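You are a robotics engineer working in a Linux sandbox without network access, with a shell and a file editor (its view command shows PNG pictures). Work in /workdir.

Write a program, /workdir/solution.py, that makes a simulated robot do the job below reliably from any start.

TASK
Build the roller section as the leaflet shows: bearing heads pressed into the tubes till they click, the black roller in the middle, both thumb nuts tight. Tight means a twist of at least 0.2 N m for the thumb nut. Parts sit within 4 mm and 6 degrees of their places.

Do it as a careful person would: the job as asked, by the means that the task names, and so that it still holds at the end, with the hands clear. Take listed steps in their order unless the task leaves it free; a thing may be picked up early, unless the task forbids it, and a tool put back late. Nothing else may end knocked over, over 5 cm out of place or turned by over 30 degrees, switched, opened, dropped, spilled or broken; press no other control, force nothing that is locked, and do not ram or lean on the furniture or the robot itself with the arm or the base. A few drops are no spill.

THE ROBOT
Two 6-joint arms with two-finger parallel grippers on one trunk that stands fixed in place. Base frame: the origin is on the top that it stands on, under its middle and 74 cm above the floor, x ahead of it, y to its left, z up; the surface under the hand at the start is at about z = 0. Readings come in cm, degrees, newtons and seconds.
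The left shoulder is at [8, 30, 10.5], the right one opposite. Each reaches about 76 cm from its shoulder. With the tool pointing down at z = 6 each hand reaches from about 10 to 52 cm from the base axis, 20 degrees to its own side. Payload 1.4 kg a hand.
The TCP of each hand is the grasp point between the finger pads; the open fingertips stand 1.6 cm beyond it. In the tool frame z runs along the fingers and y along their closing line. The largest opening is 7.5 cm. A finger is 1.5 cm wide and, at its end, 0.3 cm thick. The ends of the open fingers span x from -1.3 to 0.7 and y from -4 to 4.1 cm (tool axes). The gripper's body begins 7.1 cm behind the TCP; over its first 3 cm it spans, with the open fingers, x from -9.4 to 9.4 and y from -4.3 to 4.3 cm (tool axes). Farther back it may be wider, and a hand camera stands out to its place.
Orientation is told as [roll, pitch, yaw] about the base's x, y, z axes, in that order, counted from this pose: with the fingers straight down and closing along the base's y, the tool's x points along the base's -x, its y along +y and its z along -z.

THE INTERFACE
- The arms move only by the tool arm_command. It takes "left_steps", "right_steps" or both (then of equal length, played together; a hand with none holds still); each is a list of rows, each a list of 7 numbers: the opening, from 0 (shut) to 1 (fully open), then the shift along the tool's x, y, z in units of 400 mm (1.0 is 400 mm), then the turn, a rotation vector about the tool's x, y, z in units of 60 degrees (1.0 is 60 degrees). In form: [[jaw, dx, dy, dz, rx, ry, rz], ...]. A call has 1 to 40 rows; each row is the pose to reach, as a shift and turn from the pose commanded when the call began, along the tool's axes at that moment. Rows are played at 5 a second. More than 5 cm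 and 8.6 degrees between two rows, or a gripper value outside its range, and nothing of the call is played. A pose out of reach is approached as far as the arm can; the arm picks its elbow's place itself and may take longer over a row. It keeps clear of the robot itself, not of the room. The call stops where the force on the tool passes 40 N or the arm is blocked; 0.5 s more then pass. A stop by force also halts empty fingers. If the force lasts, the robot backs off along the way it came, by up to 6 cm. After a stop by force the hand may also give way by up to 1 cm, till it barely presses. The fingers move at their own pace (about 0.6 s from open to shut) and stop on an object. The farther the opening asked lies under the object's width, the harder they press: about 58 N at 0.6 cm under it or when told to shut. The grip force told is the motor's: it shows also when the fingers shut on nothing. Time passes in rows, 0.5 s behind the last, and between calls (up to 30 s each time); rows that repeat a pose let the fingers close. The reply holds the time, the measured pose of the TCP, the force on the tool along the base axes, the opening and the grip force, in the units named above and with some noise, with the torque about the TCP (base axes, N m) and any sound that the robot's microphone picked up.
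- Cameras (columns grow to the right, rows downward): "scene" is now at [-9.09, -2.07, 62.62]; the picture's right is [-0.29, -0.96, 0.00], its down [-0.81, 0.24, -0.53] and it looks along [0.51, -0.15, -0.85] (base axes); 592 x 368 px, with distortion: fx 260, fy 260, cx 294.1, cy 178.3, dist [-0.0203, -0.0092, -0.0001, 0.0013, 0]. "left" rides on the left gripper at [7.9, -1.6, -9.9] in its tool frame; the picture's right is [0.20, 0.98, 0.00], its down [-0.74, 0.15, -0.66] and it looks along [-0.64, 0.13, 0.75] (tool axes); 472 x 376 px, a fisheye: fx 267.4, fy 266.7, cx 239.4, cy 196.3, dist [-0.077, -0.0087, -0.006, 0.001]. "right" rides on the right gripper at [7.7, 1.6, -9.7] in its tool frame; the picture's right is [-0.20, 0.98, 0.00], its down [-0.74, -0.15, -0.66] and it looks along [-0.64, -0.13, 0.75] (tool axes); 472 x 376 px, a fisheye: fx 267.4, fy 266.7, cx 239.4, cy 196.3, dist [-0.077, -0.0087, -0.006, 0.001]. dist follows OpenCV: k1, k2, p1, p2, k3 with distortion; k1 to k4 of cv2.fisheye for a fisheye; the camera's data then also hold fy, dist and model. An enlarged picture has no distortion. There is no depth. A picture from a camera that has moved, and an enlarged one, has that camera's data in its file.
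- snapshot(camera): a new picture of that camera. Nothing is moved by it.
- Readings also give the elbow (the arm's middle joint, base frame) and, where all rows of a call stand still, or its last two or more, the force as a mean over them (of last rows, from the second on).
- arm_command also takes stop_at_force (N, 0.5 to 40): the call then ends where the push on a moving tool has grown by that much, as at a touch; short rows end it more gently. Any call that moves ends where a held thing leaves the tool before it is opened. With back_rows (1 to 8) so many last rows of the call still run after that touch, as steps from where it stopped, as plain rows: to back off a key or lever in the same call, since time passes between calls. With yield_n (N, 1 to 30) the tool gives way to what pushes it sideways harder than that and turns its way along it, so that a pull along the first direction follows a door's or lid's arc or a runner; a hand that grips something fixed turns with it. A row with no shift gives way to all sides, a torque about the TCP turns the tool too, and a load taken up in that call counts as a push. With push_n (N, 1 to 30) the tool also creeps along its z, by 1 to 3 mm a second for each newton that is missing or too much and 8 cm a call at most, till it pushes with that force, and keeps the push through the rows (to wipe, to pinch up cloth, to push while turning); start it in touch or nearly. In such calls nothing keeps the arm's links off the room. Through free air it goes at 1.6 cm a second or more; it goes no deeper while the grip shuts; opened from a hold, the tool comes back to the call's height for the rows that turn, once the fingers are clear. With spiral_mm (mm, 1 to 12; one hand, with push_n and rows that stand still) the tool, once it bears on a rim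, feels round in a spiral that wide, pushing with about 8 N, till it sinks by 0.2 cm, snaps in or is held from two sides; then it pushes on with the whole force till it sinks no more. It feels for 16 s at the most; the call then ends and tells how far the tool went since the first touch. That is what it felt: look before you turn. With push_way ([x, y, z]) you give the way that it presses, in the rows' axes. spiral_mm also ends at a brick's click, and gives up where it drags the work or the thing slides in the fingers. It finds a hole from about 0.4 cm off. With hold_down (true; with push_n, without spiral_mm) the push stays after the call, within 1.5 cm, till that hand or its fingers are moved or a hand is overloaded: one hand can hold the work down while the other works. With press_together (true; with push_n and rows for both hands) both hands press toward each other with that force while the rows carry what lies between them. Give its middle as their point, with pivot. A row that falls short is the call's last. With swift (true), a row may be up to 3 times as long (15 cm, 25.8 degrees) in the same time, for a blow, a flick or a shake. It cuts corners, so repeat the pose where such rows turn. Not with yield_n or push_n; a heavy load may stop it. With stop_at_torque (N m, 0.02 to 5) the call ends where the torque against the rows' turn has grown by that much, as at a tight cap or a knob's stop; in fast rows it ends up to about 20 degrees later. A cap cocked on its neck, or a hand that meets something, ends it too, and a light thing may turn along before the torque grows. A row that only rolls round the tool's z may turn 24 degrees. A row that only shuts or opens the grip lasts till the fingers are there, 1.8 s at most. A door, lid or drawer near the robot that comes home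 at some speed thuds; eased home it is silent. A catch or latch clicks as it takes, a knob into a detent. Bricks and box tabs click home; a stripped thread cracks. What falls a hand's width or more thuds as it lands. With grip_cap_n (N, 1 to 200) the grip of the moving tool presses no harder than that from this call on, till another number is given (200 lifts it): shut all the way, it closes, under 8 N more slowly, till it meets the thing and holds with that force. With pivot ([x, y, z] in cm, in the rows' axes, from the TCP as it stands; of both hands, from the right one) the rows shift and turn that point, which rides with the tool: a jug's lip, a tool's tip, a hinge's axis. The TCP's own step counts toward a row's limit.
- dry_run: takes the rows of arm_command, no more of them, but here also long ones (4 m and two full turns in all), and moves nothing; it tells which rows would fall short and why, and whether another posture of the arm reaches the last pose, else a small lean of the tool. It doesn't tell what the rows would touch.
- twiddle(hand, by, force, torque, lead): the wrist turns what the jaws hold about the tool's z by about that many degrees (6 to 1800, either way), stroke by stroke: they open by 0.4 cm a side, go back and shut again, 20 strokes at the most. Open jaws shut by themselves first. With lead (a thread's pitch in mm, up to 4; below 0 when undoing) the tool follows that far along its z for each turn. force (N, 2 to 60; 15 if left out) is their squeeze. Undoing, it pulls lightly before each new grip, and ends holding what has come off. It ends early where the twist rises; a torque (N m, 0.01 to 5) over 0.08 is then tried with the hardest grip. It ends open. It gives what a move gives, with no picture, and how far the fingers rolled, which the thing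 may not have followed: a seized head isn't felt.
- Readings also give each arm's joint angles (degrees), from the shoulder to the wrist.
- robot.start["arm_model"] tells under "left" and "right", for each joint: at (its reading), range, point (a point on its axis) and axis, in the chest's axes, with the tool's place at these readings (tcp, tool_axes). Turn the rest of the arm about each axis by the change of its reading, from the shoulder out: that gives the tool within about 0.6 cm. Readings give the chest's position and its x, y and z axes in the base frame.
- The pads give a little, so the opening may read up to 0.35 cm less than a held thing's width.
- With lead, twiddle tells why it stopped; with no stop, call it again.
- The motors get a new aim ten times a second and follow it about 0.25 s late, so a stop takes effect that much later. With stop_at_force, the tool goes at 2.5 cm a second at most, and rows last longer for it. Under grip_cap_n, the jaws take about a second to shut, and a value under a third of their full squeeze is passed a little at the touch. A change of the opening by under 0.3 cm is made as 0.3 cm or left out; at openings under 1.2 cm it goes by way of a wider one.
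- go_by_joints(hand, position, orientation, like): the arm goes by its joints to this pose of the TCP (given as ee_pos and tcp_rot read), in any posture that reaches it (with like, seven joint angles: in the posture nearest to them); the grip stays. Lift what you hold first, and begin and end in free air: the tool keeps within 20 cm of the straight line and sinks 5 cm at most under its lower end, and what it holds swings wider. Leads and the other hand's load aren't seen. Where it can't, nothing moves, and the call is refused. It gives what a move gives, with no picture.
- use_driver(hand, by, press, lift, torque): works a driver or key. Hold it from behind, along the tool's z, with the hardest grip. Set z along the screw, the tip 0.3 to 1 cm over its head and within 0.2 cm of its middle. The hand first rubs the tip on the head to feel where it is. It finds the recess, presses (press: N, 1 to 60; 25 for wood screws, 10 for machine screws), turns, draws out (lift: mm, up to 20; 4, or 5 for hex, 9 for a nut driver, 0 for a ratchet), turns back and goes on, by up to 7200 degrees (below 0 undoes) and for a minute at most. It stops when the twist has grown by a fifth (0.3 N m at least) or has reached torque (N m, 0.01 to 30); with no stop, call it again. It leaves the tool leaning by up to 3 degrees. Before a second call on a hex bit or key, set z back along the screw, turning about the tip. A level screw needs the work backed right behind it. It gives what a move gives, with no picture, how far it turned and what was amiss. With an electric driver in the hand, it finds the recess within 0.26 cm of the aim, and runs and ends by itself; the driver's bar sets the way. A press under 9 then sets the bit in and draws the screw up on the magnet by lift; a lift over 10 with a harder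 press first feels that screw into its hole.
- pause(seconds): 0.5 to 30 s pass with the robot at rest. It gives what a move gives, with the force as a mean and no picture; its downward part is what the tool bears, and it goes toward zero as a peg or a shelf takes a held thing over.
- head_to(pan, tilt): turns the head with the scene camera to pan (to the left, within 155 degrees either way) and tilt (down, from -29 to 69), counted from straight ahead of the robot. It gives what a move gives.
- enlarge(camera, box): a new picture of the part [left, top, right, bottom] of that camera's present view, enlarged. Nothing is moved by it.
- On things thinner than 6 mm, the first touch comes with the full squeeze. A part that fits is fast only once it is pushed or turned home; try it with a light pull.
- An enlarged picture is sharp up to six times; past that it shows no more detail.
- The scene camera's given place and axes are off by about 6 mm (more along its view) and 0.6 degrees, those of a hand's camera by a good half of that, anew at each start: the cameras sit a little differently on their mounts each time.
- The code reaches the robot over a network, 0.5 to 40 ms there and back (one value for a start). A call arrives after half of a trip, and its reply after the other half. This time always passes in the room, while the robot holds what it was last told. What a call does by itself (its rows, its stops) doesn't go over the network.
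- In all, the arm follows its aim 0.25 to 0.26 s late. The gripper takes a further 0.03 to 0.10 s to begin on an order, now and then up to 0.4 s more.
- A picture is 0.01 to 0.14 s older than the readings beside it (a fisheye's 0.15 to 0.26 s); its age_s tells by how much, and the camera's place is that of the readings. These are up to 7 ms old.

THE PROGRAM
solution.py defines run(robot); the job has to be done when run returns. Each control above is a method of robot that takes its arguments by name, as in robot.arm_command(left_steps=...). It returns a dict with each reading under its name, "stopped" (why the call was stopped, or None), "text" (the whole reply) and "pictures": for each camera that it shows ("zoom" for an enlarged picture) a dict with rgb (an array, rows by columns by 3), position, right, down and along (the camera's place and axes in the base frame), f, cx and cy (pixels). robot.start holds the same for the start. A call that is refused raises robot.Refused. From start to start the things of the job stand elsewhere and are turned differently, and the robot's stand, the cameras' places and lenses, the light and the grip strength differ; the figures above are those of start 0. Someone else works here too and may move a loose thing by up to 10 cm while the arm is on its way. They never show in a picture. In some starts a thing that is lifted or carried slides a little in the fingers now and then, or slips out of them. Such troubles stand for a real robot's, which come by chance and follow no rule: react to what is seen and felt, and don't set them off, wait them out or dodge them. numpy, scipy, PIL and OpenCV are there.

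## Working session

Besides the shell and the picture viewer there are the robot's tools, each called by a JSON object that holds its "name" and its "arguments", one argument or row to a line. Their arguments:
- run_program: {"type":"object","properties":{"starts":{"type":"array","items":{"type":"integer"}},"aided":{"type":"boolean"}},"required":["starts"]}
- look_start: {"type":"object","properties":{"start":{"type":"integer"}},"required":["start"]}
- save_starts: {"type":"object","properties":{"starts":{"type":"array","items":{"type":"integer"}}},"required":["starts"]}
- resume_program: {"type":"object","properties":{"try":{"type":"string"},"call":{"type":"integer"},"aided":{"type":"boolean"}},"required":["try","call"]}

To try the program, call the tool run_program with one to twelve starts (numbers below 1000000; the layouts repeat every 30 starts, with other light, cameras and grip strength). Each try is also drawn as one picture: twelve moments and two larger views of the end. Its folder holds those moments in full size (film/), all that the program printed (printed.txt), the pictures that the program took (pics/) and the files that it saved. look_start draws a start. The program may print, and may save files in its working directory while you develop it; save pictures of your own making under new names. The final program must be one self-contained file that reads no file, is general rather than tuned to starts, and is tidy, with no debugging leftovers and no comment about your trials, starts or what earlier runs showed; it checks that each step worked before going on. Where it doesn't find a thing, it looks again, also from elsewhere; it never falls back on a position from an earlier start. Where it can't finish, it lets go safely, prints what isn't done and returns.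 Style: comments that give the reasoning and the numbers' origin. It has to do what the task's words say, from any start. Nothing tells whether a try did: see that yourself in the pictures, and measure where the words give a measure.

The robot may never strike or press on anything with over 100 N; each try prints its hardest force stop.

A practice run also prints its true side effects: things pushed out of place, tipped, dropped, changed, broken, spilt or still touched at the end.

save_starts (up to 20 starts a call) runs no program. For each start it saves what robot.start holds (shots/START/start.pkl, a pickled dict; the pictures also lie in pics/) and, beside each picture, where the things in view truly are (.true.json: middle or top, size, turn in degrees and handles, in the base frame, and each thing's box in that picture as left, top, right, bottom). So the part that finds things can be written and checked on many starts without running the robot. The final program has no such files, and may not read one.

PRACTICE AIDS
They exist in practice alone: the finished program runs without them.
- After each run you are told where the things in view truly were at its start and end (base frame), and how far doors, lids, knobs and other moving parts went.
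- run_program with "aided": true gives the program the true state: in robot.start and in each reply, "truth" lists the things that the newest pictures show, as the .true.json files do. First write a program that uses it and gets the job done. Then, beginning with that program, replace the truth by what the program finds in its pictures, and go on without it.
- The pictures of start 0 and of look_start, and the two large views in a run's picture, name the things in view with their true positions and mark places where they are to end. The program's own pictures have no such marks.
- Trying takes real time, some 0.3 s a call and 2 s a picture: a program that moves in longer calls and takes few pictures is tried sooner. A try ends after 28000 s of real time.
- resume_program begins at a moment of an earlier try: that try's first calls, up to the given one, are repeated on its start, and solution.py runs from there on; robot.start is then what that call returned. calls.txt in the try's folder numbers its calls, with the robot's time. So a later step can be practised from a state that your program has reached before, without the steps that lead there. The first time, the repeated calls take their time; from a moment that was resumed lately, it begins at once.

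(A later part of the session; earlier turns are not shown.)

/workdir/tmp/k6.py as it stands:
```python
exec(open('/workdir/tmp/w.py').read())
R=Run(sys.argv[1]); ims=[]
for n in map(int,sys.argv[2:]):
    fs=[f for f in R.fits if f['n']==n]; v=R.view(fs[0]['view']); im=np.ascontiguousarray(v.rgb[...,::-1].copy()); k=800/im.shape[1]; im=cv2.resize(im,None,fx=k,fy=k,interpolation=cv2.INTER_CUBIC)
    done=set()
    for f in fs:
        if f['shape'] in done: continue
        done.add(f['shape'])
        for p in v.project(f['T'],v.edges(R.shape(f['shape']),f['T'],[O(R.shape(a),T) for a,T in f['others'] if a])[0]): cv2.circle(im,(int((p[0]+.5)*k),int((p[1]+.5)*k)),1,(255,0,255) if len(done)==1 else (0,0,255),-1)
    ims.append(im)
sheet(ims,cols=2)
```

```bash
cd /workdir; cat src/p4*.py; cat src/p2*.py
```

```text
# ---------------------------------------------------------------- an arm's geometry

JOINTS = [0, 1, 3, 4, 5, 6]     # the third of the seven readings is no joint
STRETCHED = np.array([0, 0, 90, 0, 90, 0]) * DEG    # readings with the upper arm upright and all else level
AXES = np.array([Z, Y, Y, Y, Z, X])
LEVEL_TOOL = spin(Y, 90 * DEG)
OPEN = 7.5


def finger_balls():
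    """Balls (x, y, z, radius) that fill one finger, y counted from its pad; a wedge that widens toward -x."""
    balls = []
    for z in (1.44, .9, .3, -.3, -1., -1.7, -2.6, -3.6, -4.7, -5.8, -6.8):
        radius = np.interp(z, (-6.8, -1.6, 1.4), (1.35, .33, .16))
        back = np.interp(z, (-6.8, -3.8, -1.6, 0, 1.4), (-9.4, -4.6, -2.3, -1.2, -.65))
        count = int(np.ceil((.7 - back) / max(2 * radius, .55)))
        balls += [(x, radius, z, radius) for x in np.linspace(back + radius, .7 - radius, count)]
    return np.array(balls)


FINGER = finger_balls()
PALM = np.array([(x, y, -8.4, 1.4) for x in np.linspace(-8.2, -.4, 4) for y in np.linspace(-3.1, 3.1, 4)]
                + [(-4.4, 0, -12, 3.3), (-4.4, 0, -15.5, 3.6), (-8, 0, -11.5, 2.)])


class Chain:
    """Closed-form kinematics of an arm: a waist, three parallel hinges, a side swing and a roll."""

    def __init__(self, start, hand):
        model = start['arm_model'][hand]
        points = np.vstack([np.array(model['point'])[JOINTS], model['tcp']]) + start['chest position']
        axes = unit(np.array(model['axis'])[JOINTS])
        for i, change in enumerate(STRETCHED - np.array(model['at'])[JOINTS] * DEG):
            turn = spin(axes[i], change)
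            points[i + 1:] = carry(turn, points[i + 1:] - points[i]) + points[i]
            axes[i + 1:] = carry(turn, axes[i + 1:])
        # The arms mirror each other, so some joints count the other way.
        self.signs = np.sign(np.sum(axes * AXES, 1))
        self.limits = np.sort((np.array(model['range'])[JOINTS] * DEG - STRETCHED[:, None]) * self.signs[:, None])
        self.foot = pose(points[0] * (X + Y))
        wrist = np.array([points[4, 0], points[0, 1], points[3, 2]])
        self.links = np.diff([self.foot[:3, 3], *points[1:4], wrist, points[6]], axis=0) * (X + Z)
        tool = self.tool_reading(start, hand)
        self.mount = inverse(tool) @ camera_pose(start['pictures'][hand])
        eye = self.mount[:3, 3]
        self.stalk = np.array([(*(eye - 1.2 * self.mount[:3, 2]), 1.7)]
                              + [(*p, .9) for p in between(eye - 2 * Z, (-2, 0, -13), 2.)])

    @staticmethod
    def tool_reading(reply, hand):
        T = pose(reply[hand + '_ee_pos'])
        T[:3, :3] = Rotation.from_euler('xyz', reply[hand + '_tcp_rot'], degrees=True).as_matrix() * (-1, 1, -1)
        return T

    def frames(self, q):
        """The frames behind the six joints, and the tool's."""
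        T, out = self.foot, []
        for i, (link, axis) in enumerate(zip([0 * Z, *self.links[:4], 0 * Z], AXES)):
            T = T @ pose(link, np.multiply.outer(q[..., i], axis))
            out.append(T)
        return out + [T @ pose(self.links[4]) @ LEVEL_TOOL]

    def forward(self, q):
        return self.frames(q)[-1]

    def backward(self, T):
        """Joint angles for tool poses, elbow up; NaN out of reach. Limits are not looked at."""
        T = inverse(self.foot) @ T
        R = T[..., :3, :3] @ LEVEL_TOOL[:3, :3].T
        wrist = T[..., :3, 3] - R @ self.links[4]
        waist = np.arctan2(wrist[..., 1], wrist[..., 0])
        M = spin(Z, -waist)[..., :3, :3] @ R
        pitch = np.arctan2(-M[..., 2, 0], M[..., 0, 0])
        # In the arm's plane, as complex numbers x - iz, a turn about y is a multiplication.
        shoulder, upper, fore, last = self.links[:4] @ (1, 0, -1j)
        goal = norm(wrist[..., :2]) - 1j * wrist[..., 2] - last * np.exp(1j * pitch) - shoulder
        cosine = (abs(goal) ** 2 - abs(upper) ** 2 - abs(fore) ** 2) / (2 * abs(upper * fore))
        elbow = np.where(abs(cosine) < .995, np.arccos(np.clip(cosine, -1, 1)), np.nan) - np.angle(fore / upper)
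        lean = np.angle(goal * np.conj(upper + fore * np.exp(1j * elbow)))
        return np.stack([waist, lean, elbow, pitch - lean - elbow, np.arcsin(np.clip(M[..., 1, 0], -1, 1)),
                         np.arctan2(-M[..., 1, 2], M[..., 1, 1])], -1)

    def slack(self, q):
        """The angle left to the nearest joint limit; negative beyond one."""
        return np.nan_to_num(np.minimum(q - self.limits[:, 0], self.limits[:, 1] - q).min(-1), nan=-9)

    def torques(self, q, point, force, twist=0 * Z):
        """Joint torques (N m) that make the hand exert a twist (N m), and a force at a point of the tool frame."""
        frames = self.frames(q)
        at = carry(frames[6], np.array([point], float))[..., 0, :]
        return np.stack([np.sum(T[..., :3, :3] @ axis * (np.cross((at - T[..., :3, 3]) / 100, force) + twist), -1)
                         for T, axis in zip(frames, AXES)], -1)

    def hand_balls(self, width):
        finger = FINGER + (0, width / 2, 0, 0)
        return np.vstack([finger, finger * (1, -1, 1, 1), PALM, self.stalk])

    def balls(self, q, width):
        """Balls (x, y, z, radius) that fill the fingers, the palm and the links, in that order."""
        frames = self.frames(q)
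        parts = [(frames[6], self.hand_balls(width)),
                 (frames[3], np.array([(0, 0, 0, 4.3), (4, 0, 1, 4), (7.4, 0, 4, 3.8), (7.4, 0, 7, 3.8)])),
                 (frames[2], np.array([(0, 0, 0, 5)] + [(x, 0, 5.5, 4.2) for x in range(3, 23, 4)])),
                 (frames[1], np.array([(0, 0, z, 4.8) for z in range(20, -4, -4)]))]
        return np.concatenate([np.concatenate([carry(T, b[:, :3]), np.broadcast_to(b[:, 3:], q.shape[:-1] + (len(b), 1))], -1)
                               for T, b in parts], -2)


# ---------------------------------------------------------------- shapes

def box(xs, ys, zs, tint=None):
    low, high = np.array([xs, ys, zs], float).T
    return (low + high) / 2, (high - low) / 2, False, tint


def rod(radius, zs, tint=None, at=(0, 0)):
    return np.r_[at, np.mean(zs)], np.array([radius, radius, (zs[1] - zs[0]) / 2]), True, tint


def circle(count):
    turns = (np.arange(count) + .5) * 2 * np.pi / count
    return np.c_[np.cos(turns), np.sin(turns), np.zeros(count)]


def between(a, b, pitch):
    """Points about `pitch` apart on a line, leaving out its ends."""
    a, b = np.asarray(a, float), np.asarray(b, float)
    count = max(1, int(round(norm(b - a) / pitch)))
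    return a + np.outer((np.arange(count) + .5) / count, b - a)


def box_lines(centre, half):
    return [(centre + half * (a * p + b * q - r), centre + half * (a * p + b * q + r))
            for p, q, r in ((X, Y, Z), (Y, Z, X), (Z, X, Y)) for a in (-1, 1) for b in (-1, 1)]


class Shape:
    """Boxes and upright rods, with the edges that show in a picture: lines, rings and the rods' outlines.

    A ring is (radius, z) about the shape's z axis. Edges are sampled `pitch` apart.
    """

    def __init__(self, solids, rings=(), lines=(), pitch=.5):
        self.solids, self.rings, self.lines, self.pitch = list(solids), list(rings), list(lines), pitch
        self.centres, self.halves, self.round = (np.array([s[i] for s in solids]) for i in range(3))
        points, ways = [np.zeros((0, 3))], [np.zeros((0, 3))]
        for radius, z in rings:
            out = circle(int(2 * np.pi * radius / pitch) + 4)
            points.append(radius * out + z * Z)
            ways.append(np.cross(Z, out))
        for a, b in lines:
            points.append(between(a, b, pitch))
            ways.append(np.tile(unit(np.subtract(b, a)), (len(points[-1]), 1)))
        self.points, self.ways = np.vstack(points), np.vstack(ways)
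        patches = [self._surface(*solid[:3]) for solid in solids]
        self.skin = np.vstack(patches)
        self.tints = np.repeat([solid[3] for solid in solids], [len(p) for p in patches])
        self.low, self.high = (self.centres - self.halves).min(0), (self.centres + self.halves).max(0)
        self.middle, self.size = (self.low + self.high) / 2, norm(self.high - self.low)
        self.ends = np.array([self.low, self.high]) * Z

    def _surface(self, centre, half, is_round):
        pitch = 2 * self.pitch
        if is_round:
            out = half[0] * circle(int(2 * np.pi * half[0] / pitch) + 3)
            rims = [out + z for z in between(-half * Z, half * Z, pitch)]
            return centre + np.vstack(rims + [.85 * out + side * half * Z for side in (-1, 1)])
        faces = [side * half * r + a + between(-half * q, half * q, pitch)
                 for p, q, r in ((X, Y, Z), (Y, Z, X), (Z, X, Y)) for side in (-1, 1)
                 for a in between(-half * p, half * p, pitch)]
        return centre + np.vstack(faces)

    def distance(self, points):
        """Signed distance of points, given in the shape's frame."""
        best = np.inf
        for centre, half, is_round, _ in self.solids:
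            d = np.abs(points - centre)
            if is_round:
                d = np.stack([np.hypot(d[..., 0], d[..., 1]), d[..., 2]], -1) - half[1:]
            else:
                d = d - half
            best = np.minimum(best, norm(np.maximum(d, 0)) + np.minimum(d.max(-1), 0))
        return best

    def hides(self, eye, points, shrink=.02):
        """Whether the shape stands between the eye and each point."""
        start, half = eye - self.centres, np.maximum(self.halves - shrink, .01)
        way = (points - eye)[:, None] + 1e-9
        ends = (np.stack([-half, half])[:, None] - start) / way
        enter, leave = ends.min(0).max(-1), ends.max(0).min(-1)
        a, b = (way[..., :2] ** 2).sum(-1), (way[..., :2] * start[:, :2]).sum(-1)
        root = np.sqrt(np.maximum(b * b - a * ((start[:, :2] ** 2).sum(-1) - half[:, 0] ** 2), 0))
        enter = np.where(self.round, np.maximum(enter, (-b - root) / a), enter)
        leave = np.where(self.round, np.minimum(leave, (-b + root) / a), leave)
        return (np.maximum(enter, 0) < np.minimum(leave, 1)).any(1)

    def outline(self, eye):
        """Points and directions of the edges that the shape itself does not hide from the eye."""
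        points, ways = [self.points], [self.ways]
        for centre, half in zip(self.centres[self.round], self.halves[self.round]):
            toward = (eye - centre) * (X + Y)
            if norm(toward) > 1.5 * half[0]:
                near = half[0] / norm(toward)
                for side in (-1, 1):
                    foot = centre + half[0] * (near * unit(toward)
                                               + side * np.sqrt(1 - near ** 2) * np.cross(Z, unit(toward)))
                    points.append(between(foot - half * Z, foot + half * Z, self.pitch))
                    ways.append(np.tile(Z, (len(points[-1]), 1)))
        points, ways = np.vstack(points), np.vstack(ways)
        keep = ~self.hides(eye, points) & (np.abs(np.sum(ways * unit(points - eye), 1)) < .95)
        return points[keep], ways[keep]


class Assembly:
    """Shapes at fixed poses, which serve together as one shape."""

    def __init__(self, parts):
        self.parts = [(shape, T, inverse(T)) for shape, T in parts]
        self.points = np.vstack([carry(T, shape.points) for shape, T, _ in self.parts])
        self.skin = np.vstack([carry(T, shape.skin) for shape, T, _ in self.parts])
        self.tints = np.concatenate([shape.tints for shape, *_ in self.parts])
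        self.low, self.high = (f(np.vstack([self.points, self.skin]), 0) for f in (np.min, np.max))
        self.middle, self.size = (self.low + self.high) / 2, norm(self.high - self.low)

    def distance(self, points):
        return np.min([shape.distance(carry(back, points)) for shape, _, back in self.parts], 0)

    def hides(self, eye, points, shrink=.02):
        return np.any([shape.hides(carry(back, eye[None])[0], carry(back, points), shrink)
                       for shape, _, back in self.parts], 0)

    def outline(self, eye):
        edges = [(T, *shape.outline(carry(back, eye[None])[0])) for shape, T, back in self.parts]
        points = np.vstack([carry(T, points) for T, points, _ in edges])
        keep = ~self.hides(eye, points)
        return points[keep], np.vstack([ways @ T[:3, :3].T for T, _, ways in edges])[keep]


# The kit's measures, taken from enlarged pictures of its parts.
# Frame: x runs along its walls; it is the same when turned by half a turn.
WALL_TOP, WALL_IN, WALL_OUT, FRAME_END, FEET, PLATE = 5., 7.4, 9., 11.25, .28, .8
NOTCH_PITCH, NOTCH_HALF, NOTCH_FLOOR, NOTCH_BEVEL = 7.5, .55, 3.6, .3
STUD, STUD_TOP, PIN_TOP = np.array([3.75, -8.2, 0]), 8.7, 6.45


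def frame_shape():
    profile = [(-FRAME_END, FEET), (-FRAME_END, WALL_TOP)]
    for middle in NOTCH_PITCH * np.arange(-1, 2):
        flank = [(NOTCH_HALF + NOTCH_BEVEL, WALL_TOP), (NOTCH_HALF, WALL_TOP - NOTCH_BEVEL), (NOTCH_HALF, NOTCH_FLOOR)]
        profile += [(middle - x, z) for x, z in flank] + [(middle + x, z) for x, z in flank[::-1]]
    profile += [(FRAME_END, WALL_TOP), (FRAME_END, FEET)]
    length = (-FRAME_END, FRAME_END)
    solids, lines = [box(length, (-WALL_OUT, WALL_OUT), (FEET, PLATE), 'plain')], []
    for side in (-1, 1):
        across = sorted((side * WALL_IN, side * WALL_OUT))
        solids.append(box(length, across, (FEET, NOTCH_FLOOR), 'plain'))
        for middle in NOTCH_PITCH * np.arange(-1.5, 2):
            ends = middle + np.array([-1, 1]) * (NOTCH_PITCH / 2 - NOTCH_HALF)
            solids.append(box(np.clip(ends, *length), across, (NOTCH_FLOOR, WALL_TOP - NOTCH_BEVEL)))
            ends -= np.array([-1, 1]) * NOTCH_BEVEL
            solids.append(box(np.clip(ends, *length), across, (WALL_TOP - NOTCH_BEVEL, WALL_TOP), 'plain'))
        solids.append(rod(.28, (WALL_TOP, STUD_TOP), at=side * STUD[:2]))
        solids.append(rod(.3, (WALL_TOP, PIN_TOP - .2), at=side * STUD[:2] * (-1, 1)))
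        for y in across:
            lines += [((a[0], y, a[1]), (b[0], y, b[1])) for a, b in zip(profile, profile[1:])]
        lines += [((x, across[0], z), (x, across[1], z)) for x, z in profile[1:-1]]
        lines += [((-FRAME_END, side * y, z), (FRAME_END, side * y, z)) for y, z in ((WALL_OUT, FEET), (WALL_IN, PLATE))]
        lines += [((side * FRAME_END, -y, z), (side * FRAME_END, y, z)) for y, z in ((WALL_OUT, FEET), (WALL_IN, PLATE))]
    return Shape(solids, lines=lines, pitch=.8)


FRAME = frame_shape()
# Head: z runs from the plug to the axle, from the face of the flange that meets the tube.
PLUG, FLANGE, HUB_TOP, AXLE_TOP, AXLE_RADIUS = 1.4, .35, .8, 2.45, .5
HEAD_RODS = [(2.5, (0, FLANGE), 'blue'), (1.2, (FLANGE, HUB_TOP - .1), None), (AXLE_RADIUS, (HUB_TOP - .1, AXLE_TOP - .1), None)]
HEAD_RINGS = [(2.5, 0), (2.5, FLANGE), (1.65, FLANGE + .06), (1.2, HUB_TOP - .1), (.4, AXLE_TOP)]
HEAD = Shape([rod(*part) for part in HEAD_RODS] + [rod(2.24, (.2 - PLUG, 0), 'blue'), rod(2., (-PLUG, .2 - PLUG))],
             rings=HEAD_RINGS + [(2.02, -PLUG)], pitch=.35)
TUBE_RADIUS, TUBE_END = 2.5, 6.5


def roller_shape(tint, heads):
    """A tube with no head, with one at its +z end, or with two."""
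    solids, rings = [rod(TUBE_RADIUS, (-TUBE_END, TUBE_END), tint)], []
    for end in (1, -1)[:heads]:
        solids += [rod(radius, np.sort(end * (TUBE_END + np.array(zs))), tint) for radius, zs, tint in HEAD_RODS]
        rings += [(radius, end * (TUBE_END + z)) for radius, z in HEAD_RINGS]
    for end in (1, -1)[heads:]:
        rings += [(TUBE_RADIUS, end * TUBE_END), (2.28, end * TUBE_END)]
    return Shape(solids, rings, pitch=.45)


STEEL, BLACK = ([roller_shape(tint, heads) for heads in range(3)] for tint in ('pale', 'dark'))
# Guide: z runs along it, x along its two holes.
GUIDE_HALF = np.array([1.2, .9, 11.25])
GUIDE = Shape([box(*np.outer(GUIDE_HALF, (-1, 1)), 'yellow')], lines=box_lines(np.zeros(3), GUIDE_HALF) + [
    (centre + .35 * a[[2, 0, 1]], centre + .35 * b[[2, 0, 1]])
    for centre in (x * X + z * Z for x in (-1.2, 1.2) for z in (-3.75, 3.75))
    for a, b in zip(circle(10), np.roll(circle(10), 1, 0))])
# Nut: z runs from its collar to its knurled head, from the collar's face.
NUT_RADIUS, NUT_COLLAR, NUT_TOP = 1.31, .7, 1.8
NUT = Shape([rod(NUT_RADIUS, (NUT_COLLAR, NUT_TOP), 'dim'), rod(.69, (0, NUT_COLLAR), 'dim')],
            rings=[(NUT_RADIUS, NUT_COLLAR), (NUT_RADIUS, NUT_TOP), (.69, 0), (.34, 0), (.34, NUT_TOP)], pitch=.25)
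# The end of a stud that stands out of its guide, from its tip. Only its outline tells; the thread's ridges all look alike.
STUD_END = Shape([rod(.28, (-1.1, -.15))], pitch=.05)
BOARD_TOP = 1.2
BOARD = Shape([box((-13, 13), (-13.5, 13.5), (0, BOARD_TOP), 'plain')],
              lines=box_lines(BOARD_TOP / 2 * Z, np.array([13, 13.5, BOARD_TOP / 2])), pitch=1.5)
# The leaflet, an A3 sheet on a board that leans back; the survey shows its lowest strip.
LEAFLET_LEAN = 28.5
LEAFLET_FOOT = Shape([box((0, .3), (-21.3, 21.3), (0, 8), 'pale')], pitch=1., lines=[
    (-21.3 * Y, 21.3 * Y), *((y * Y, y * Y + 8 * Z) for y in (-21.3, 21.3))])
LEAFLET = Shape([box((-.3, 15), (-21.6, 21.6), (-8, 30))], pitch=9)
BLOCK = Shape([rod(2.5, (0, 2.4), 'plain')], rings=[(2.5, 0), (2.5, 2.4), (1.3, 2.4)])
```

View /workdir/runs/034_start66/survey18.png

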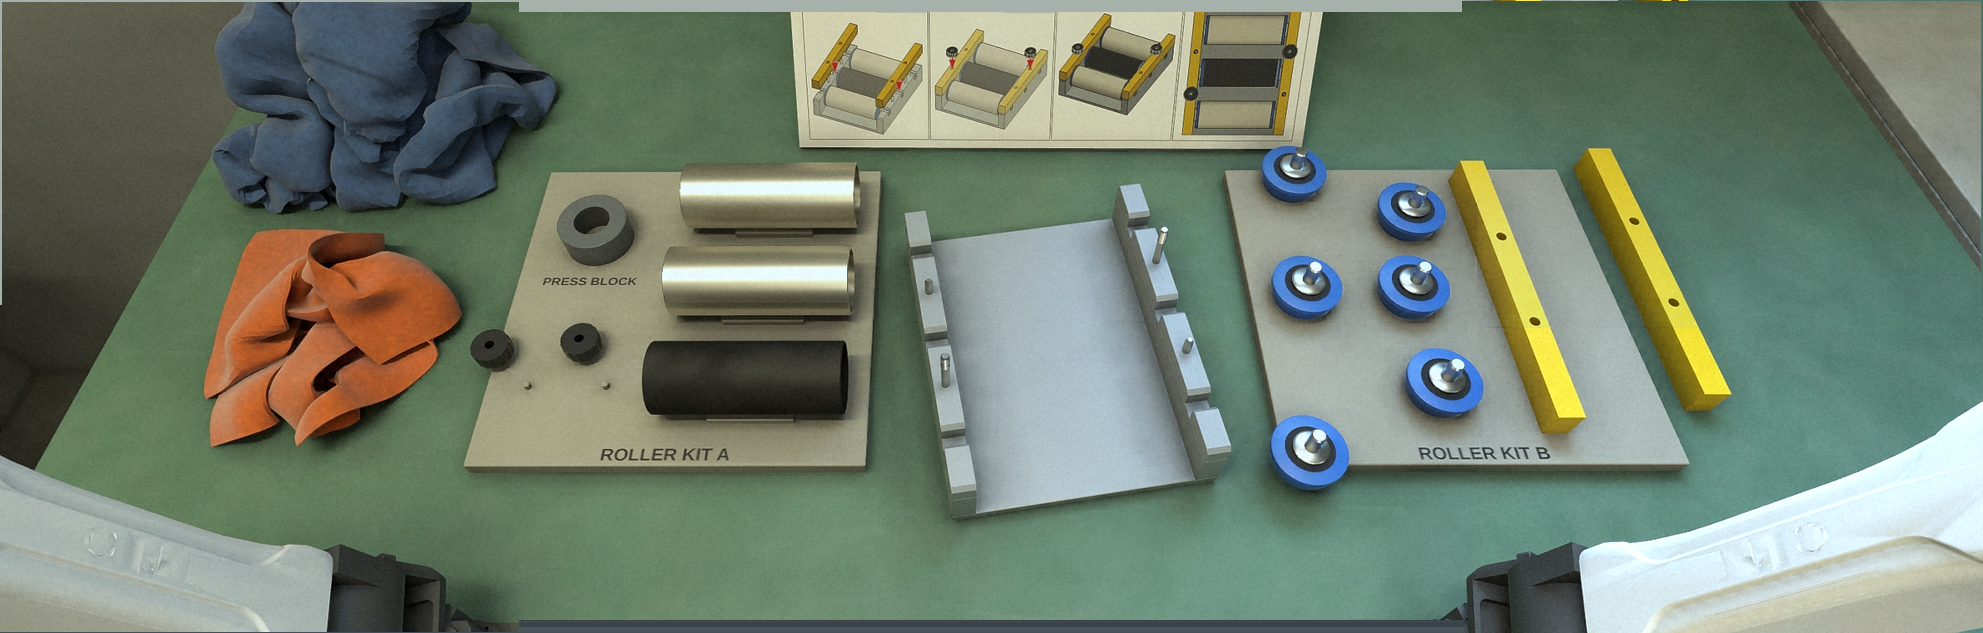

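```bash
cd /workdir; OMP_NUM_THREADS=1 python tmp/k6.py 034_start66 162 250 262 290 318 >/dev/null; awk -F'[][|]' -v a=344 -v b=900 '$2>=a && $2<=b' runs/034_start66/out.txt | grep -v settle | grep -v 'stops so far: 2$' | grep -v 'sight \(frame\|thumb\|black\)' | cut -c1-200 | head -120
```

```text
[344|653] pick right bearing head [ 40.3  -35.15   3.13] 0.81 3.75 [-0.5   0.    2.62] [ 0.5   0.   -0.87]
[347|659]   sight bearing head 0.95 0.82 154 [0.09 0.03 0.15] 0.78 err[0.29 0.09 0.18] t0
[350|665]   took bearing head 0.86 1.00 [-0.07  0.   -0.12]
[353|669]   sight bearing head 0.97 0.83 132 [-0.04 -0.02 -0.05] 0.02 err[0.36 0.09 0.24] t1
[353|669] pick left steel tube [33.06 15.46  3.72] 1.06 1.55 [ 0.   0.  -1.5] [-0.98  0.    0.17]
[356|676]   sight steel tube 0.74 1.00 113 [0.03 0.05 0.02] 0.28 err[0.29 1.31 0.04] t90
[359|682]   took steel tube 4.90 5.00 [-0.04 -0.   -0.04]
[362|686]   sight steel tube 0.86 0.75 73 [-0.01  0.03 -0.02] 0.31 err[0.29 1.33 0.12] t90
[362|686] hover left steel tube 1.57 [44.   -1.    8.95] [ 0. -0. -1.] [ 0.99  0.   -0.16]
[365|694]   sight steel tube 0.86 0.69 73 [ 0.01 -0.01  0.04] 0.31 err[ 0.21  0.19 -1.14] t179
[369|702] hover right bearing head 3.03 [43.9  -0.84 15.31] [-0.01  0.    1.  ] [ 0.35  0.35 -0.87]
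[372|707]   sight bearing head 0.69 0.23 58 [-0.01 -0.04  0.02] 0.21 err[0.13 0.16 0.07] t1
[372|707]   sight steel tube 0.00 0.00 0 [0. 0. 0.] 0.00 err[ 0.28  0.14 -1.37] t179
[372|707] SETBACK the steel tube is not where it should be
[377|716] REFUSED go_by_joints it found no way there; nothing moved
[388|726]   sight steel tube 0.83 0.89 133 [ 0.01  0.   -0.03] 0.09 err[0.3  0.18 0.01] t90
[388|726]   sight bearing head 0.76 0.90 97 [-0.03 -0.02  0.01] 0.90 err[0.14 0.03 0.02] t0
[388|726]   sight bearing head 0.78 1.00 152 [ 0.09 -0.08 -0.2 ] 0.48 err[ 0.26 -0.03 -0.23] t0
[388|726]   sight bearing head 0.72 0.91 150 [ 0.15 -0.11 -0.2 ] 0.44 err[ 0.33 -0.06 -0.18] t0
[388|726]   sight bearing head 0.74 0.93 150 [ 0.15 -0.09 -0.21] 0.64 err[ 0.36 -0.03 -0.21] t0
[388|726] plans [5.3  9.37 9.72 9.07 9.94 9.7 ]
[388|726] hover left steel tube 1.77 [44.   -1.    8.95] [ 0. -0. -1.] [ 0.99  0.   -0.16]
[391|737]   sight steel tube 0.86 0.69 73 [ 0. -0.  0.] 0.18 err[ 0.27  0.33 -1.13] t179
[396|746] hover right bearing head 3.08 [43.97 -0.95 15.33] [-0.01  0.01  1.  ] [ 0.35  0.35 -0.87]
[400|752]   sight bearing head 0.59 0.21 66 [-0.08 -0.08  0.05] 0.22 err[0.16 0.01 0.27] t0
[400|752]   sight steel tube 0.00 0.00 0 [0. 0. 0.] 0.00 err[ 0.26  0.24 -1.35] t179
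[400|752] SETBACK the steel tube is not where it should be
[405|760] REFUSED go_by_joints it found no way there; nothing moved
[416|770]   sight steel tube 0.85 0.85 133 [-0.03 -0.01  0.03] 0.10 err[0.25 0.17 0.07] t90
[416|770]   sight bearing head 0.77 0.87 99 [-0.02 -0.02 -0.  ] 0.79 err[0.15 0.02 0.01] t0
[416|770]   sight bearing head 0.78 1.00 152 [ 0.09 -0.07 -0.2 ] 0.48 err[ 0.26 -0.03 -0.23] t0
[416|770]   sight bearing head 0.72 0.91 150 [ 0.13 -0.1  -0.18] 0.39 err[ 0.32 -0.05 -0.16] t0
[416|770]   sight bearing head 0.74 0.93 149 [ 0.13 -0.08 -0.19] 0.64 err[ 0.34 -0.02 -0.18] t0
[416|770] plans [5.3  9.37 9.72 9.07 9.94 9.7 ]
[416|770] hover left steel tube 1.79 [44.   -1.    8.95] [ 0. -0. -1.] [ 0.99  0.   -0.16]
[419|783]   sight steel tube 0.85 0.74 72 [-0. -0.  0.] 0.15 err[ 0.34  0.36 -1.16] t179
[424|791] hover right bearing head 3.08 [43.95 -0.89 15.34] [-0.02  0.02  1.  ] [ 0.36  0.34 -0.87]
[428|798]   sight bearing head 0.57 0.23 61 [-0.03 -0.04  0.02] 0.23 err[0.18 0.09 0.27] t1
[428|798]   sight steel tube 0.00 0.00 0 [0. 0. 0.] 0.00 err[ 0.18  0.1  -1.33] t178
[428|798] SETBACK the steel tube is not where it should be
[433|806] REFUSED go_by_joints it found no way there; nothing moved
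[444|816]   sight steel tube 0.82 0.86 133 [-0.02 -0.    0.02] 0.06 err[0.26 0.17 0.06] t90
[444|816]   sight bearing head 0.77 0.87 99 [-0.02 -0.02 -0.01] 0.81 err[0.15 0.02 0.  ] t0
[444|816]   sight bearing head 0.78 1.00 152 [ 0.09 -0.08 -0.2 ] 0.52 err[ 0.26 -0.03 -0.23] t0
[444|816]   sight bearing head 0.73 0.93 150 [ 0.14 -0.1  -0.19] 0.47 err[ 0.32 -0.05 -0.16] t0
[444|816]   sight bearing head 0.74 0.93 150 [ 0.14 -0.09 -0.2 ] 0.61 err[ 0.36 -0.03 -0.2 ] t0
[444|816] plans [5.3  9.37 9.72 9.07 9.94 9.7 ]
[444|816] hover left steel tube 1.83 [44.   -1.    8.95] [ 0. -0. -1.] [ 0.99  0.   -0.16]
[447|828]   sight steel tube 0.87 0.69 72 [ 0.01  0.   -0.  ] 0.12 err[ 0.27  0.31 -1.21] t179
[452|836] hover right bearing head 3.05 [43.89 -0.97 15.32] [-0.01  0.    1.  ] [ 0.36  0.35 -0.86]
[456|842]   sight bearing head 0.54 0.13 62 [ 0.18  0.12 -0.09] 0.26 err[0.42 0.2  0.19] t1
[456|842]   sight steel tube 0.00 0.00 0 [0. 0. 0.] 0.00 err[ 0.28  0.24 -1.36] t179
[456|842] SETBACK the steel tube is not where it should be
[461|851] REFUSED go_by_joints it found no way there; nothing moved
[472|860]   sight steel tube 0.83 0.85 133 [ 0.01  0.   -0.03] 0.08 err[0.29 0.18 0.02] t90
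[472|860]   sight bearing head 0.77 0.90 98 [-0.03 -0.01  0.02] 0.85 err[0.13 0.03 0.03] t0
[472|860]   sight bearing head 0.77 1.00 152 [ 0.08 -0.07 -0.19] 0.49 err[ 0.25 -0.02 -0.21] t0
[472|860]   sight bearing head 0.72 0.91 150 [ 0.14 -0.1  -0.19] 0.54 err[ 0.32 -0.05 -0.16] t0
[472|860]   sight bearing head 0.74 0.96 150 [ 0.14 -0.09 -0.21] 0.65 err[ 0.35 -0.03 -0.2 ] t0
[472|860] plans [5.3  9.37 9.72 9.07 9.94 9.7 ]
[472|860] hover left steel tube 1.84 [44.   -1.    8.95] [ 0. -0. -1.] [ 0.99  0.   -0.16]
[475|873]   sight steel tube 0.90 0.69 71 [ 0.01  0.   -0.  ] 0.05 err[ 0.28  0.3  -1.13] t179
[479|880] hover right bearing head 3.09 [43.96 -0.84 15.32] [-0.01  0.    1.  ] [ 0.35  0.35 -0.87]
[483|886]   sight bearing head 0.58 0.25 67 [-0.01 -0.03  0.01] 0.13 err[0.14 0.1  0.23] t0
[483|886]   sight steel tube 0.00 0.00 0 [0. 0. 0.] 0.00 err[ 0.21  0.14 -1.33] t179
[483|886] SETBACK the steel tube is not where it should be
[488|895] REFUSED go_by_joints it found no way there; nothing moved
[499|905]   sight steel tube 0.85 0.86 134 [-0.02 -0.01  0.02] 0.14 err[0.26 0.17 0.06] t90
[499|905]   sight bearing head 0.77 0.90 99 [-0.03 -0.02  0.01] 0.84 err[0.14 0.03 0.02] t0
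[499|905]   sight bearing head 0.78 1.00 152 [ 0.09 -0.07 -0.2 ] 0.50 err[ 0.26 -0.02 -0.22] t0
[499|905]   sight bearing head 0.73 0.91 150 [ 0.14 -0.1  -0.19] 0.45 err[ 0.32 -0.05 -0.16] t0
[499|905]   sight bearing head 0.73 0.96 149 [ 0.14 -0.08 -0.2 ] 0.67 err[ 0.35 -0.02 -0.2 ] t0
[499|905] plans [5.3  9.37 9.72 9.07 9.94 9.7 ]
[499|905] hover left steel tube 1.83 [44.   -1.    8.95] [ 0. -0. -1.] [ 0.99  0.   -0.16]
[502|918]   sight steel tube 0.89 0.69 71 [0. 0. 0.] 0.02 err[ 0.32  0.36 -1.09] t179
[506|925] hover right bearing head 3.10 [44.04 -0.83 15.32] [-0.01  0.01  1.  ] [ 0.36  0.35 -0.87]
[510|931]   sight bearing head 0.66 0.41 77 [ 0.01 -0.02  0.  ] 0.01 err[0.18 0.13 0.11] t1
[510|931]   sight steel tube 0.00 0.00 0 [0. 0. 0.] 0.00 err[ 0.24  0.16 -1.36] t178
[510|931] SETBACK the steel tube is not where it should be
[515|940] REFUSED go_by_joints it found no way there; nothing moved
[526|949]   sight steel tube 0.85 0.88 133 [-0.02 -0.    0.01] 0.08 err[0.26 0.18 0.06] t90
[526|949]   sight bearing head 0.77 0.90 99 [-0.03 -0.01  0.02] 0.89 err[0.13 0.04 0.03] t0
[526|949]   sight bearing head 0.77 1.00 152 [ 0.09 -0.08 -0.21] 0.49 err[ 0.26 -0.03 -0.23] t0
[526|949]   sight bearing head 0.73 0.91 150 [ 0.15 -0.11 -0.2 ] 0.41 err[ 0.33 -0.06 -0.18] t0
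[526|949]   sight bearing head 0.74 0.93 150 [ 0.14 -0.08 -0.19] 0.61 err[ 0.35 -0.02 -0.19] t0
[526|949] plans [5.3  9.37 9.72 9.07 9.94 9.7 ]
[526|949] hover left steel tube 1.84 [44.   -1.    8.95] [ 0. -0. -1.] [ 0.99  0.   -0.16]
[529|961]   sight steel tube 0.89 0.67 71 [ 0.  0. -0.] 0.08 err[ 0.26  0.34 -1.17] t179
[534|969] hover right bearing head 3.06 [43.94 -1.01 15.33] [-0.01  0.    1.  ] [ 0.36  0.35 -0.86]
[538|976]   sight bearing head 0.70 0.41 74 [ 0.04  0.   -0.02] 0.03 err[0.17 0.13 0.04] t1
[538|976]   sight steel tube 0.00 0.00 0 [0. 0. 0.] 0.00 err[ 0.21  0.21 -1.37] t179
[538|976] SETBACK the steel tube is not where it should be
[542|984] hover left steel tube 26.74 [33.08 14.19  3.7 ] [ 0. -1. -0.] [-0.   -0.16 -0.99]
[543|984] REFUSED go_by_joints it found no way there; nothing moved
[546|999] hover left steel tube 29.05 [33.08 14.19  3.7 ] [-0.  1.  0.] [ 0.25  0.16 -0.95]
[547|999] REFUSED go_by_joints it found no way there; nothing moved
[552|1011]   sight steel tube 0.85 0.83 72 [0.   0.05 0.02] 0.32 err[0.27 1.36 0.07] t90
[557|1021] hover right bearing head 25.00 [16.   5.   1.4] [0. 0. 1.] [ 0.13  0.48 -0.87]
[562|1035]   sight bearing head 0.95 0.94 132 [ 0.03 -0.01 -0.  ] 0.35 err[0.2  0.16 0.14] t0
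[577|1052] real 2280.34 cpu 202.93
```

```bash
cd /workdir; OMP_NUM_THREADS=1 python tmp/k6.py 034_start66 162 250 262 290 372 400 >/dev/null; cat src/p3*.py
```

```text
# ---------------------------------------------------------------- pictures

def camera_pose(picture):
    T = pose(picture['position'])
    T[:3, :3] = Rotation.from_matrix(np.array([picture[k] for k in ('right', 'down', 'along')]).T).as_matrix()
    return T


class Lens:
    """Maps points in a camera's frame to pixels."""

    def __init__(self, picture):
        self.focal = np.array([picture['f'], picture.get('fy', picture['f'])])
        self.centre = np.array([picture['cx'], picture['cy']])
        self.dist = picture.get('dist')
        self.fisheye = picture.get('model') == 'fisheye'
        self.size = np.array(picture['rgb'].shape[1::-1])

    def pixels(self, points):
        flat = points[..., :2] / np.maximum(points[..., 2:], .1)
        radius = norm(flat)[..., None] + 1e-9
        if self.fisheye:
            off = np.arctan(radius)
            flat = flat * off * np.polyval([*self.dist[::-1], 1], off * off) / radius
        elif self.dist is not None:
            flat = flat * np.polyval([self.dist[1], self.dist[0], 1], np.minimum(radius, 2) ** 2)
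        return flat * self.focal + self.centre

    def covers(self, pixels, rim=4):
        inside = ((pixels > rim) & (pixels < self.size - 1 - rim)).all(-1)
        # The fisheye's picture ends in a circle of about 255 px.
        return inside & (norm(pixels - self.centre) < 245) if self.fisheye else inside


GAMMA = 2.2


class View:
    """A picture with the true pose of its camera, prepared for matching edges and colours."""
    BINS = 8

    def __init__(self, picture, T, balls=np.zeros((0, 4))):
        self.lens, self.T, self.balls, self.rgb = Lens(picture), T, balls, picture['rgb']
        red, green, blue = cv2.split(cv2.GaussianBlur(self.rgb.astype(np.float32), (0, 0), 1.2) + 8)
        grey = (red + green + blue) / 3
        # Ratios, so that neither the light's strength nor a shadow matters much.
        light, greenness, untinted = grey / np.median(grey), green / np.maximum(red, blue), np.abs(red - blue) < .3 * grey
        self.colours = {'blue': (blue > 1.45 * red) & (blue > 1.12 * green),
                        'yellow': (red > 1.6 * blue) & (green > 1.4 * blue) & (green > .62 * red),
                        'top': greenness > 1.07, 'dark': (light < .7) & untinted,
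                        # Blackened steel may glint or mirror the top; unlike a shadow on the top it is hardly green.
                        'dim': untinted & ((light < .9) & (greenness < 1.12) | (light < .4))}
        # The classes overlap: glare on the top goes down to a greenness of 1.07, grey in a green light up to 1.08.
        self.colours['plain'] = (greenness < 1.095) & ~self.colours['blue'] & (red < 1.6 * blue)
        self.colours['pale'] = self.colours['plain'] & ~self.colours['dark']
        # Colour counts extra: grey metal and the green top can be equally bright.
        planes, self.light = (cv2.GaussianBlur(np.float32(self.rgb) ** power, (0, 0), .8) for power in (1, GAMMA))
        planes += .6 * (planes - planes.mean(2, keepdims=True))
        self.dx, self.dy = (cv2.Sobel(planes, cv2.CV_32F, i, 1 - i) / 8 for i in (1, 0))
        xx, yy, xy = (np.einsum('ijk,ijk->ij', a, b) for a, b in ((self.dx,) * 2, (self.dy,) * 2, (self.dx, self.dy)))
        strength = np.sqrt((xx + yy + np.hypot(xx - yy, 2 * xy)) / 2)
        self.faint = 2.2 * max(np.percentile(strength, 35), .6)
        facing = np.arctan2(2 * xy, xx - yy) / 2
        edges = cv2.Canny(*((20 * strength * f(facing)).astype(np.int16) for f in (np.cos, np.sin)),
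                          20 * self.faint, 32 * self.faint, L2gradient=True) > 0
        bins = facing * self.BINS / np.pi
        self.to_edge = np.stack([cv2.distanceTransform(
            np.uint8(~edges | (np.abs((bins - k + self.BINS / 2) % self.BINS - self.BINS / 2) > .9)), cv2.DIST_L2, 3)
            for k in range(self.BINS)])

    def project(self, T, points):
        return self.lens.pixels(carry(inverse(self.T) @ T, points))

    def scale(self, T):
        """Pixels per cm at T."""
        return self.lens.focal[0] / norm(T[:3, 3] - self.T[:3, 3])

    def shows(self, T, points, others, near=False):
        """Which points are in the picture and hidden neither by the arms nor by other things."""
        if len(points) > 4000:      # to spare memory
            return np.concatenate([self.shows(T, half, others, near) for half in np.array_split(points, 2)])
        eye, world = self.T[:3, 3], carry(T, points)
        keep = self.lens.covers(self.project(T, points))
        reach, centres = norm(world - eye), self.balls[:, :3] - eye
        along = unit(world - eye) @ centres.T
        keep &= ~((norm(centres) ** 2 - along ** 2 < (1.4 * self.balls[:, 3]) ** 2)
                  & (along > 2 * self.balls[:, 3]) & (along < reach[:, None])).any(1)
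        for other in others:
            local = carry(inverse(other.T), np.vstack([eye, world]))
            keep &= ~other.shape.hides(local[0], local[1:], shrink=-.1 if near else .1)
        return keep

    def edges(self, shape, T, others=(), hidden=False):
        """The edge points of a shape at T that should show, and their normals in the picture."""
        points, ways = shape.outline((inverse(T) @ self.T)[:3, 3])
        keep = slice(None) if hidden else self.shows(T, points, others)
        along = unit(self.project(T, points[keep] + .01 * ways[keep]) - self.project(T, points[keep]))
        return points[keep], along[:, ::-1] * (1, -1)

    def patches(self, shape, T, others=(), hidden=False):
        """The points on the coloured faces of a shape at T that should show, and their colours."""
        eye = (inverse(T) @ self.T)[:3, 3]
        pick = np.flatnonzero(shape.tints.astype(bool))
        pick = pick[::1 + len(pick) // 200]
        pick = pick[~shape.hides(eye, shape.skin[pick] + .05 * unit(eye - shape.skin[pick]), shrink=0)]
        if not hidden:
            pick = pick[self.shows(T, shape.skin[pick], others)]
        return shape.skin[pick], shape.tints[pick]

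    def sample(self, maps, pixels, *first):
        u, v = (np.clip(np.rint(pixels[..., i]).astype(int), 0, self.lens.size[i] - 1) for i in (0, 1))
        return maps[(*first, v, u)]

    def bins(self, normals):
        return np.rint(np.arctan2(normals[:, 1], normals[:, 0]) * self.BINS / np.pi).astype(int) % self.BINS

    def colour_share(self, T, points, tints):
        pixels = self.project(T, points)
        return sum(self.sample(self.colours[tint], pixels[..., tints == tint, :]).sum(-1)
                   for tint in set(tints)) / max(len(tints), 1)

    def offsets(self, pixels, normals, reach):
        """How far along its normal each point lies from the nearest edge of its direction; 99 with none in reach."""
        def profile(image, steps):
            where = pixels[:, None] + steps[..., None] * normals[:, None]
            return cv2.remap(image, np.float32(where), None, cv2.INTER_CUBIC, borderMode=cv2.BORDER_REPLICATE)

        steps = np.arange(-np.ceil(reach) - 1, np.ceil(reach) + 2)
        dx, dy = profile(self.dx, steps), profile(self.dy, steps)
        nx, ny = normals.T[:, :, None, None]
        across, along = norm(dx * nx + dy * ny), norm(dy * nx - dx * ny)
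        before, here, after = across[:, :-2], across[:, 1:-1], across[:, 2:]
        peak = (here >= before) & (here > after) & (here > self.faint) & (along[:, 1:-1] < .6 * here)
        peak &= here > .25 * across.max(1, keepdims=True)
        found = np.where(peak, steps[1:-1] + .5 * (after - before) / np.maximum(2 * here - before - after, 1e-6), 99)
        found = found[np.arange(len(found)), np.abs(found).argmin(1)]
        # A lens blurs light, not grey values; in these an edge lies toward its dark side, and dark things look small.
        steps = np.arange(-11, 12) / 4
        light = profile(self.light, found[:, None] + steps)
        rise = norm(np.float64(light[:, 6:] - light[:, :-6])) ** 8 + 1e-9
        return found + rise @ steps[3:-3] / rise.sum(1)


SURE = .9      # a match of the right thing scores 1 to 1.4, a chance one seldom reaches this


class Sight:
    """A shape's pose as fitted to a picture, with its covariance and the share of edges and colours that agree."""

    def __init__(self, T, cov, edges=0., weakest=0., colour=0., count=0):
        self.T, self.cov, self.edges, self.colour, self.count = T, cov, edges, colour, count
        self.weakest = weakest      # the share among the edges of the direction that agrees least
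        self.score = edges + .5 * min(colour, .8)
        self.clear = self.score > SURE or edges > .6        # from close by, steel takes the colour of what it mirrors


def sensitivity(view, T, points, normals):
    """Pixels that each edge point moves along its normal for a step of the pose."""
    moved = view.project(nudged(T, np.vstack([np.zeros(6), 1e-4 * np.eye(6)])), points)
    return np.einsum('kni,ni->nk', moved[1:] - moved[0], normals) / 1e-4


def anneal(view, shape, guess, cov, others):
    """Search the poses that cov allows for the one whose edges and colours match best, from coarse to fine."""
    root = np.linalg.cholesky(cov)
    blur = max(view.scale(guess) * shape.size / 40, 1.5)
    crowd, best = None, guess
    while True:
        points, normals = view.edges(shape, best, others)
        if len(points) < 8:
            return best
        pick = RANDOM.permutation(len(points))[:90]
        points, normals = points[pick], normals[pick]
        patch, tints = (a[::3] for a in view.patches(shape, best, others))
        # Steps are drawn so that each moves the edges by about the present blur.
        effect = sensitivity(view, best, points, normals) @ root / blur
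        stiffness = np.eye(6) + effect.T @ effect / len(points)
        if crowd is None:
            crowd = RANDOM.normal(size=(int(np.clip(60 * np.sqrt(np.linalg.det(stiffness)), 200, 12000)), 6))
            crowd[0] = 0
        else:
            steps = RANDOM.normal(size=(400, 6)) @ np.linalg.cholesky(np.linalg.inv(stiffness)).T
            crowd = np.vstack([crowd, crowd[RANDOM.integers(len(crowd), size=400)] + .6 * steps])
        poses = nudged(guess, crowd @ root.T)
        near = view.sample(view.to_edge, view.project(poses, points), view.bins(normals))
        merit = (1 / (1 + (near / blur) ** 2)).mean(1) + .4 * view.colour_share(poses, patch, tints)
        order = np.argsort(.002 * norm(crowd) ** 2 - merit)
        crowd, best = crowd[order[:25]], poses[order[0]]
        if blur < 1.2:
            return best
        blur *= .78


def fit(view, shape, guess, cov, others=(), search=True):
    """The most likely pose of a shape in a view, given a guess with its covariance."""
    T = anneal(view, shape, guess, cov, others) if search else guess
    prior = np.linalg.inv(cov)
    # Edges are found to about 0.4 px, and the shapes are true to about 0.015 cm.
    noise = np.hypot(.4, .015 * view.scale(T))
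    for width in noise * np.array([4, 3, 2.5, 2, 2, 2]):
        points, normals = view.edges(shape, T, others)
        if len(points) < 8:
            return Sight(guess, cov)
        miss = view.offsets(view.project(T, points), normals, 2 * width)
        effect = sensitivity(view, T, points, normals)
        # Neighbouring points err together, so all of them count as 30 at the most.
        weight = np.maximum(1 - (miss / (2 * width)) ** 2, 0) ** 2 * min(1, 30 / len(points)) / noise ** 2
        known = prior + effect.T @ (weight[:, None] * effect)
        T = nudged(T, np.linalg.solve(known, effect.T @ (weight * miss) - prior @ gap(T, guess)))
    # Seen edge-on, a ring shrinks to a line; points that fall together count as one.
    agree, pixels = 1 / (1 + (miss / (2 * noise)) ** 4), view.project(T, points)
    counts = 1 / (cdist(pixels, pixels) < .15 * view.scale(T)).sum(1)
    shares = np.linalg.eigvals(np.linalg.solve((counts * normals.T) @ normals + np.eye(2), (counts * agree * normals.T) @ normals))
    return Sight(T, np.linalg.inv(known), np.average(agree, weights=counts), shares.real.min(),
                 view.colour_share(T, *view.patches(shape, T, others)), len(points))


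TOP_COLOUR = np.array([98, 124, 100])


def stitched(tiles, focal=1000):
    """One picture from enlarged tiles that share a camera pose."""
    lenses = [Lens(tile) for tile in tiles]
    corners = np.array([(np.array([(0, 0), lens.size - 1]) - lens.centre) / lens.focal for lens in lenses]) * focal
    centre = -np.floor(corners.min((0, 1)))
    size = np.ceil(corners.max((0, 1)) + centre).astype(int)
    rgb, filled = np.zeros((size[1], size[0], 3), np.float32), np.zeros(size[::-1], bool)
    for tile, lens in zip(tiles, lenses):
        grow = focal / lens.focal
        warp = np.c_[np.diag(grow), centre - grow * lens.centre], tuple(size), None
        layer = cv2.warpAffine(np.float32(tile['rgb']), *warp, cv2.INTER_CUBIC, cv2.BORDER_REPLICATE)
        inside = cv2.warpAffine(np.ones(lens.size[::-1], np.uint8), *warp, cv2.INTER_NEAREST) > 0
        if (inside & filled).any():     # each tile has its own exposure
            layer *= np.median((rgb[inside & filled] + 1) / (np.abs(layer[inside & filled]) + 1))
        rgb[~filled] = layer[~filled]
        filled |= inside
    rgb *= TOP_COLOUR / np.median(rgb, (0, 1))      # the top fills most of it: this undoes the light's cast
    return {'rgb': np.uint8(np.clip(rgb, 0, 255)), 'f': focal, 'cx': centre[0], 'cy': centre[1]}
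```

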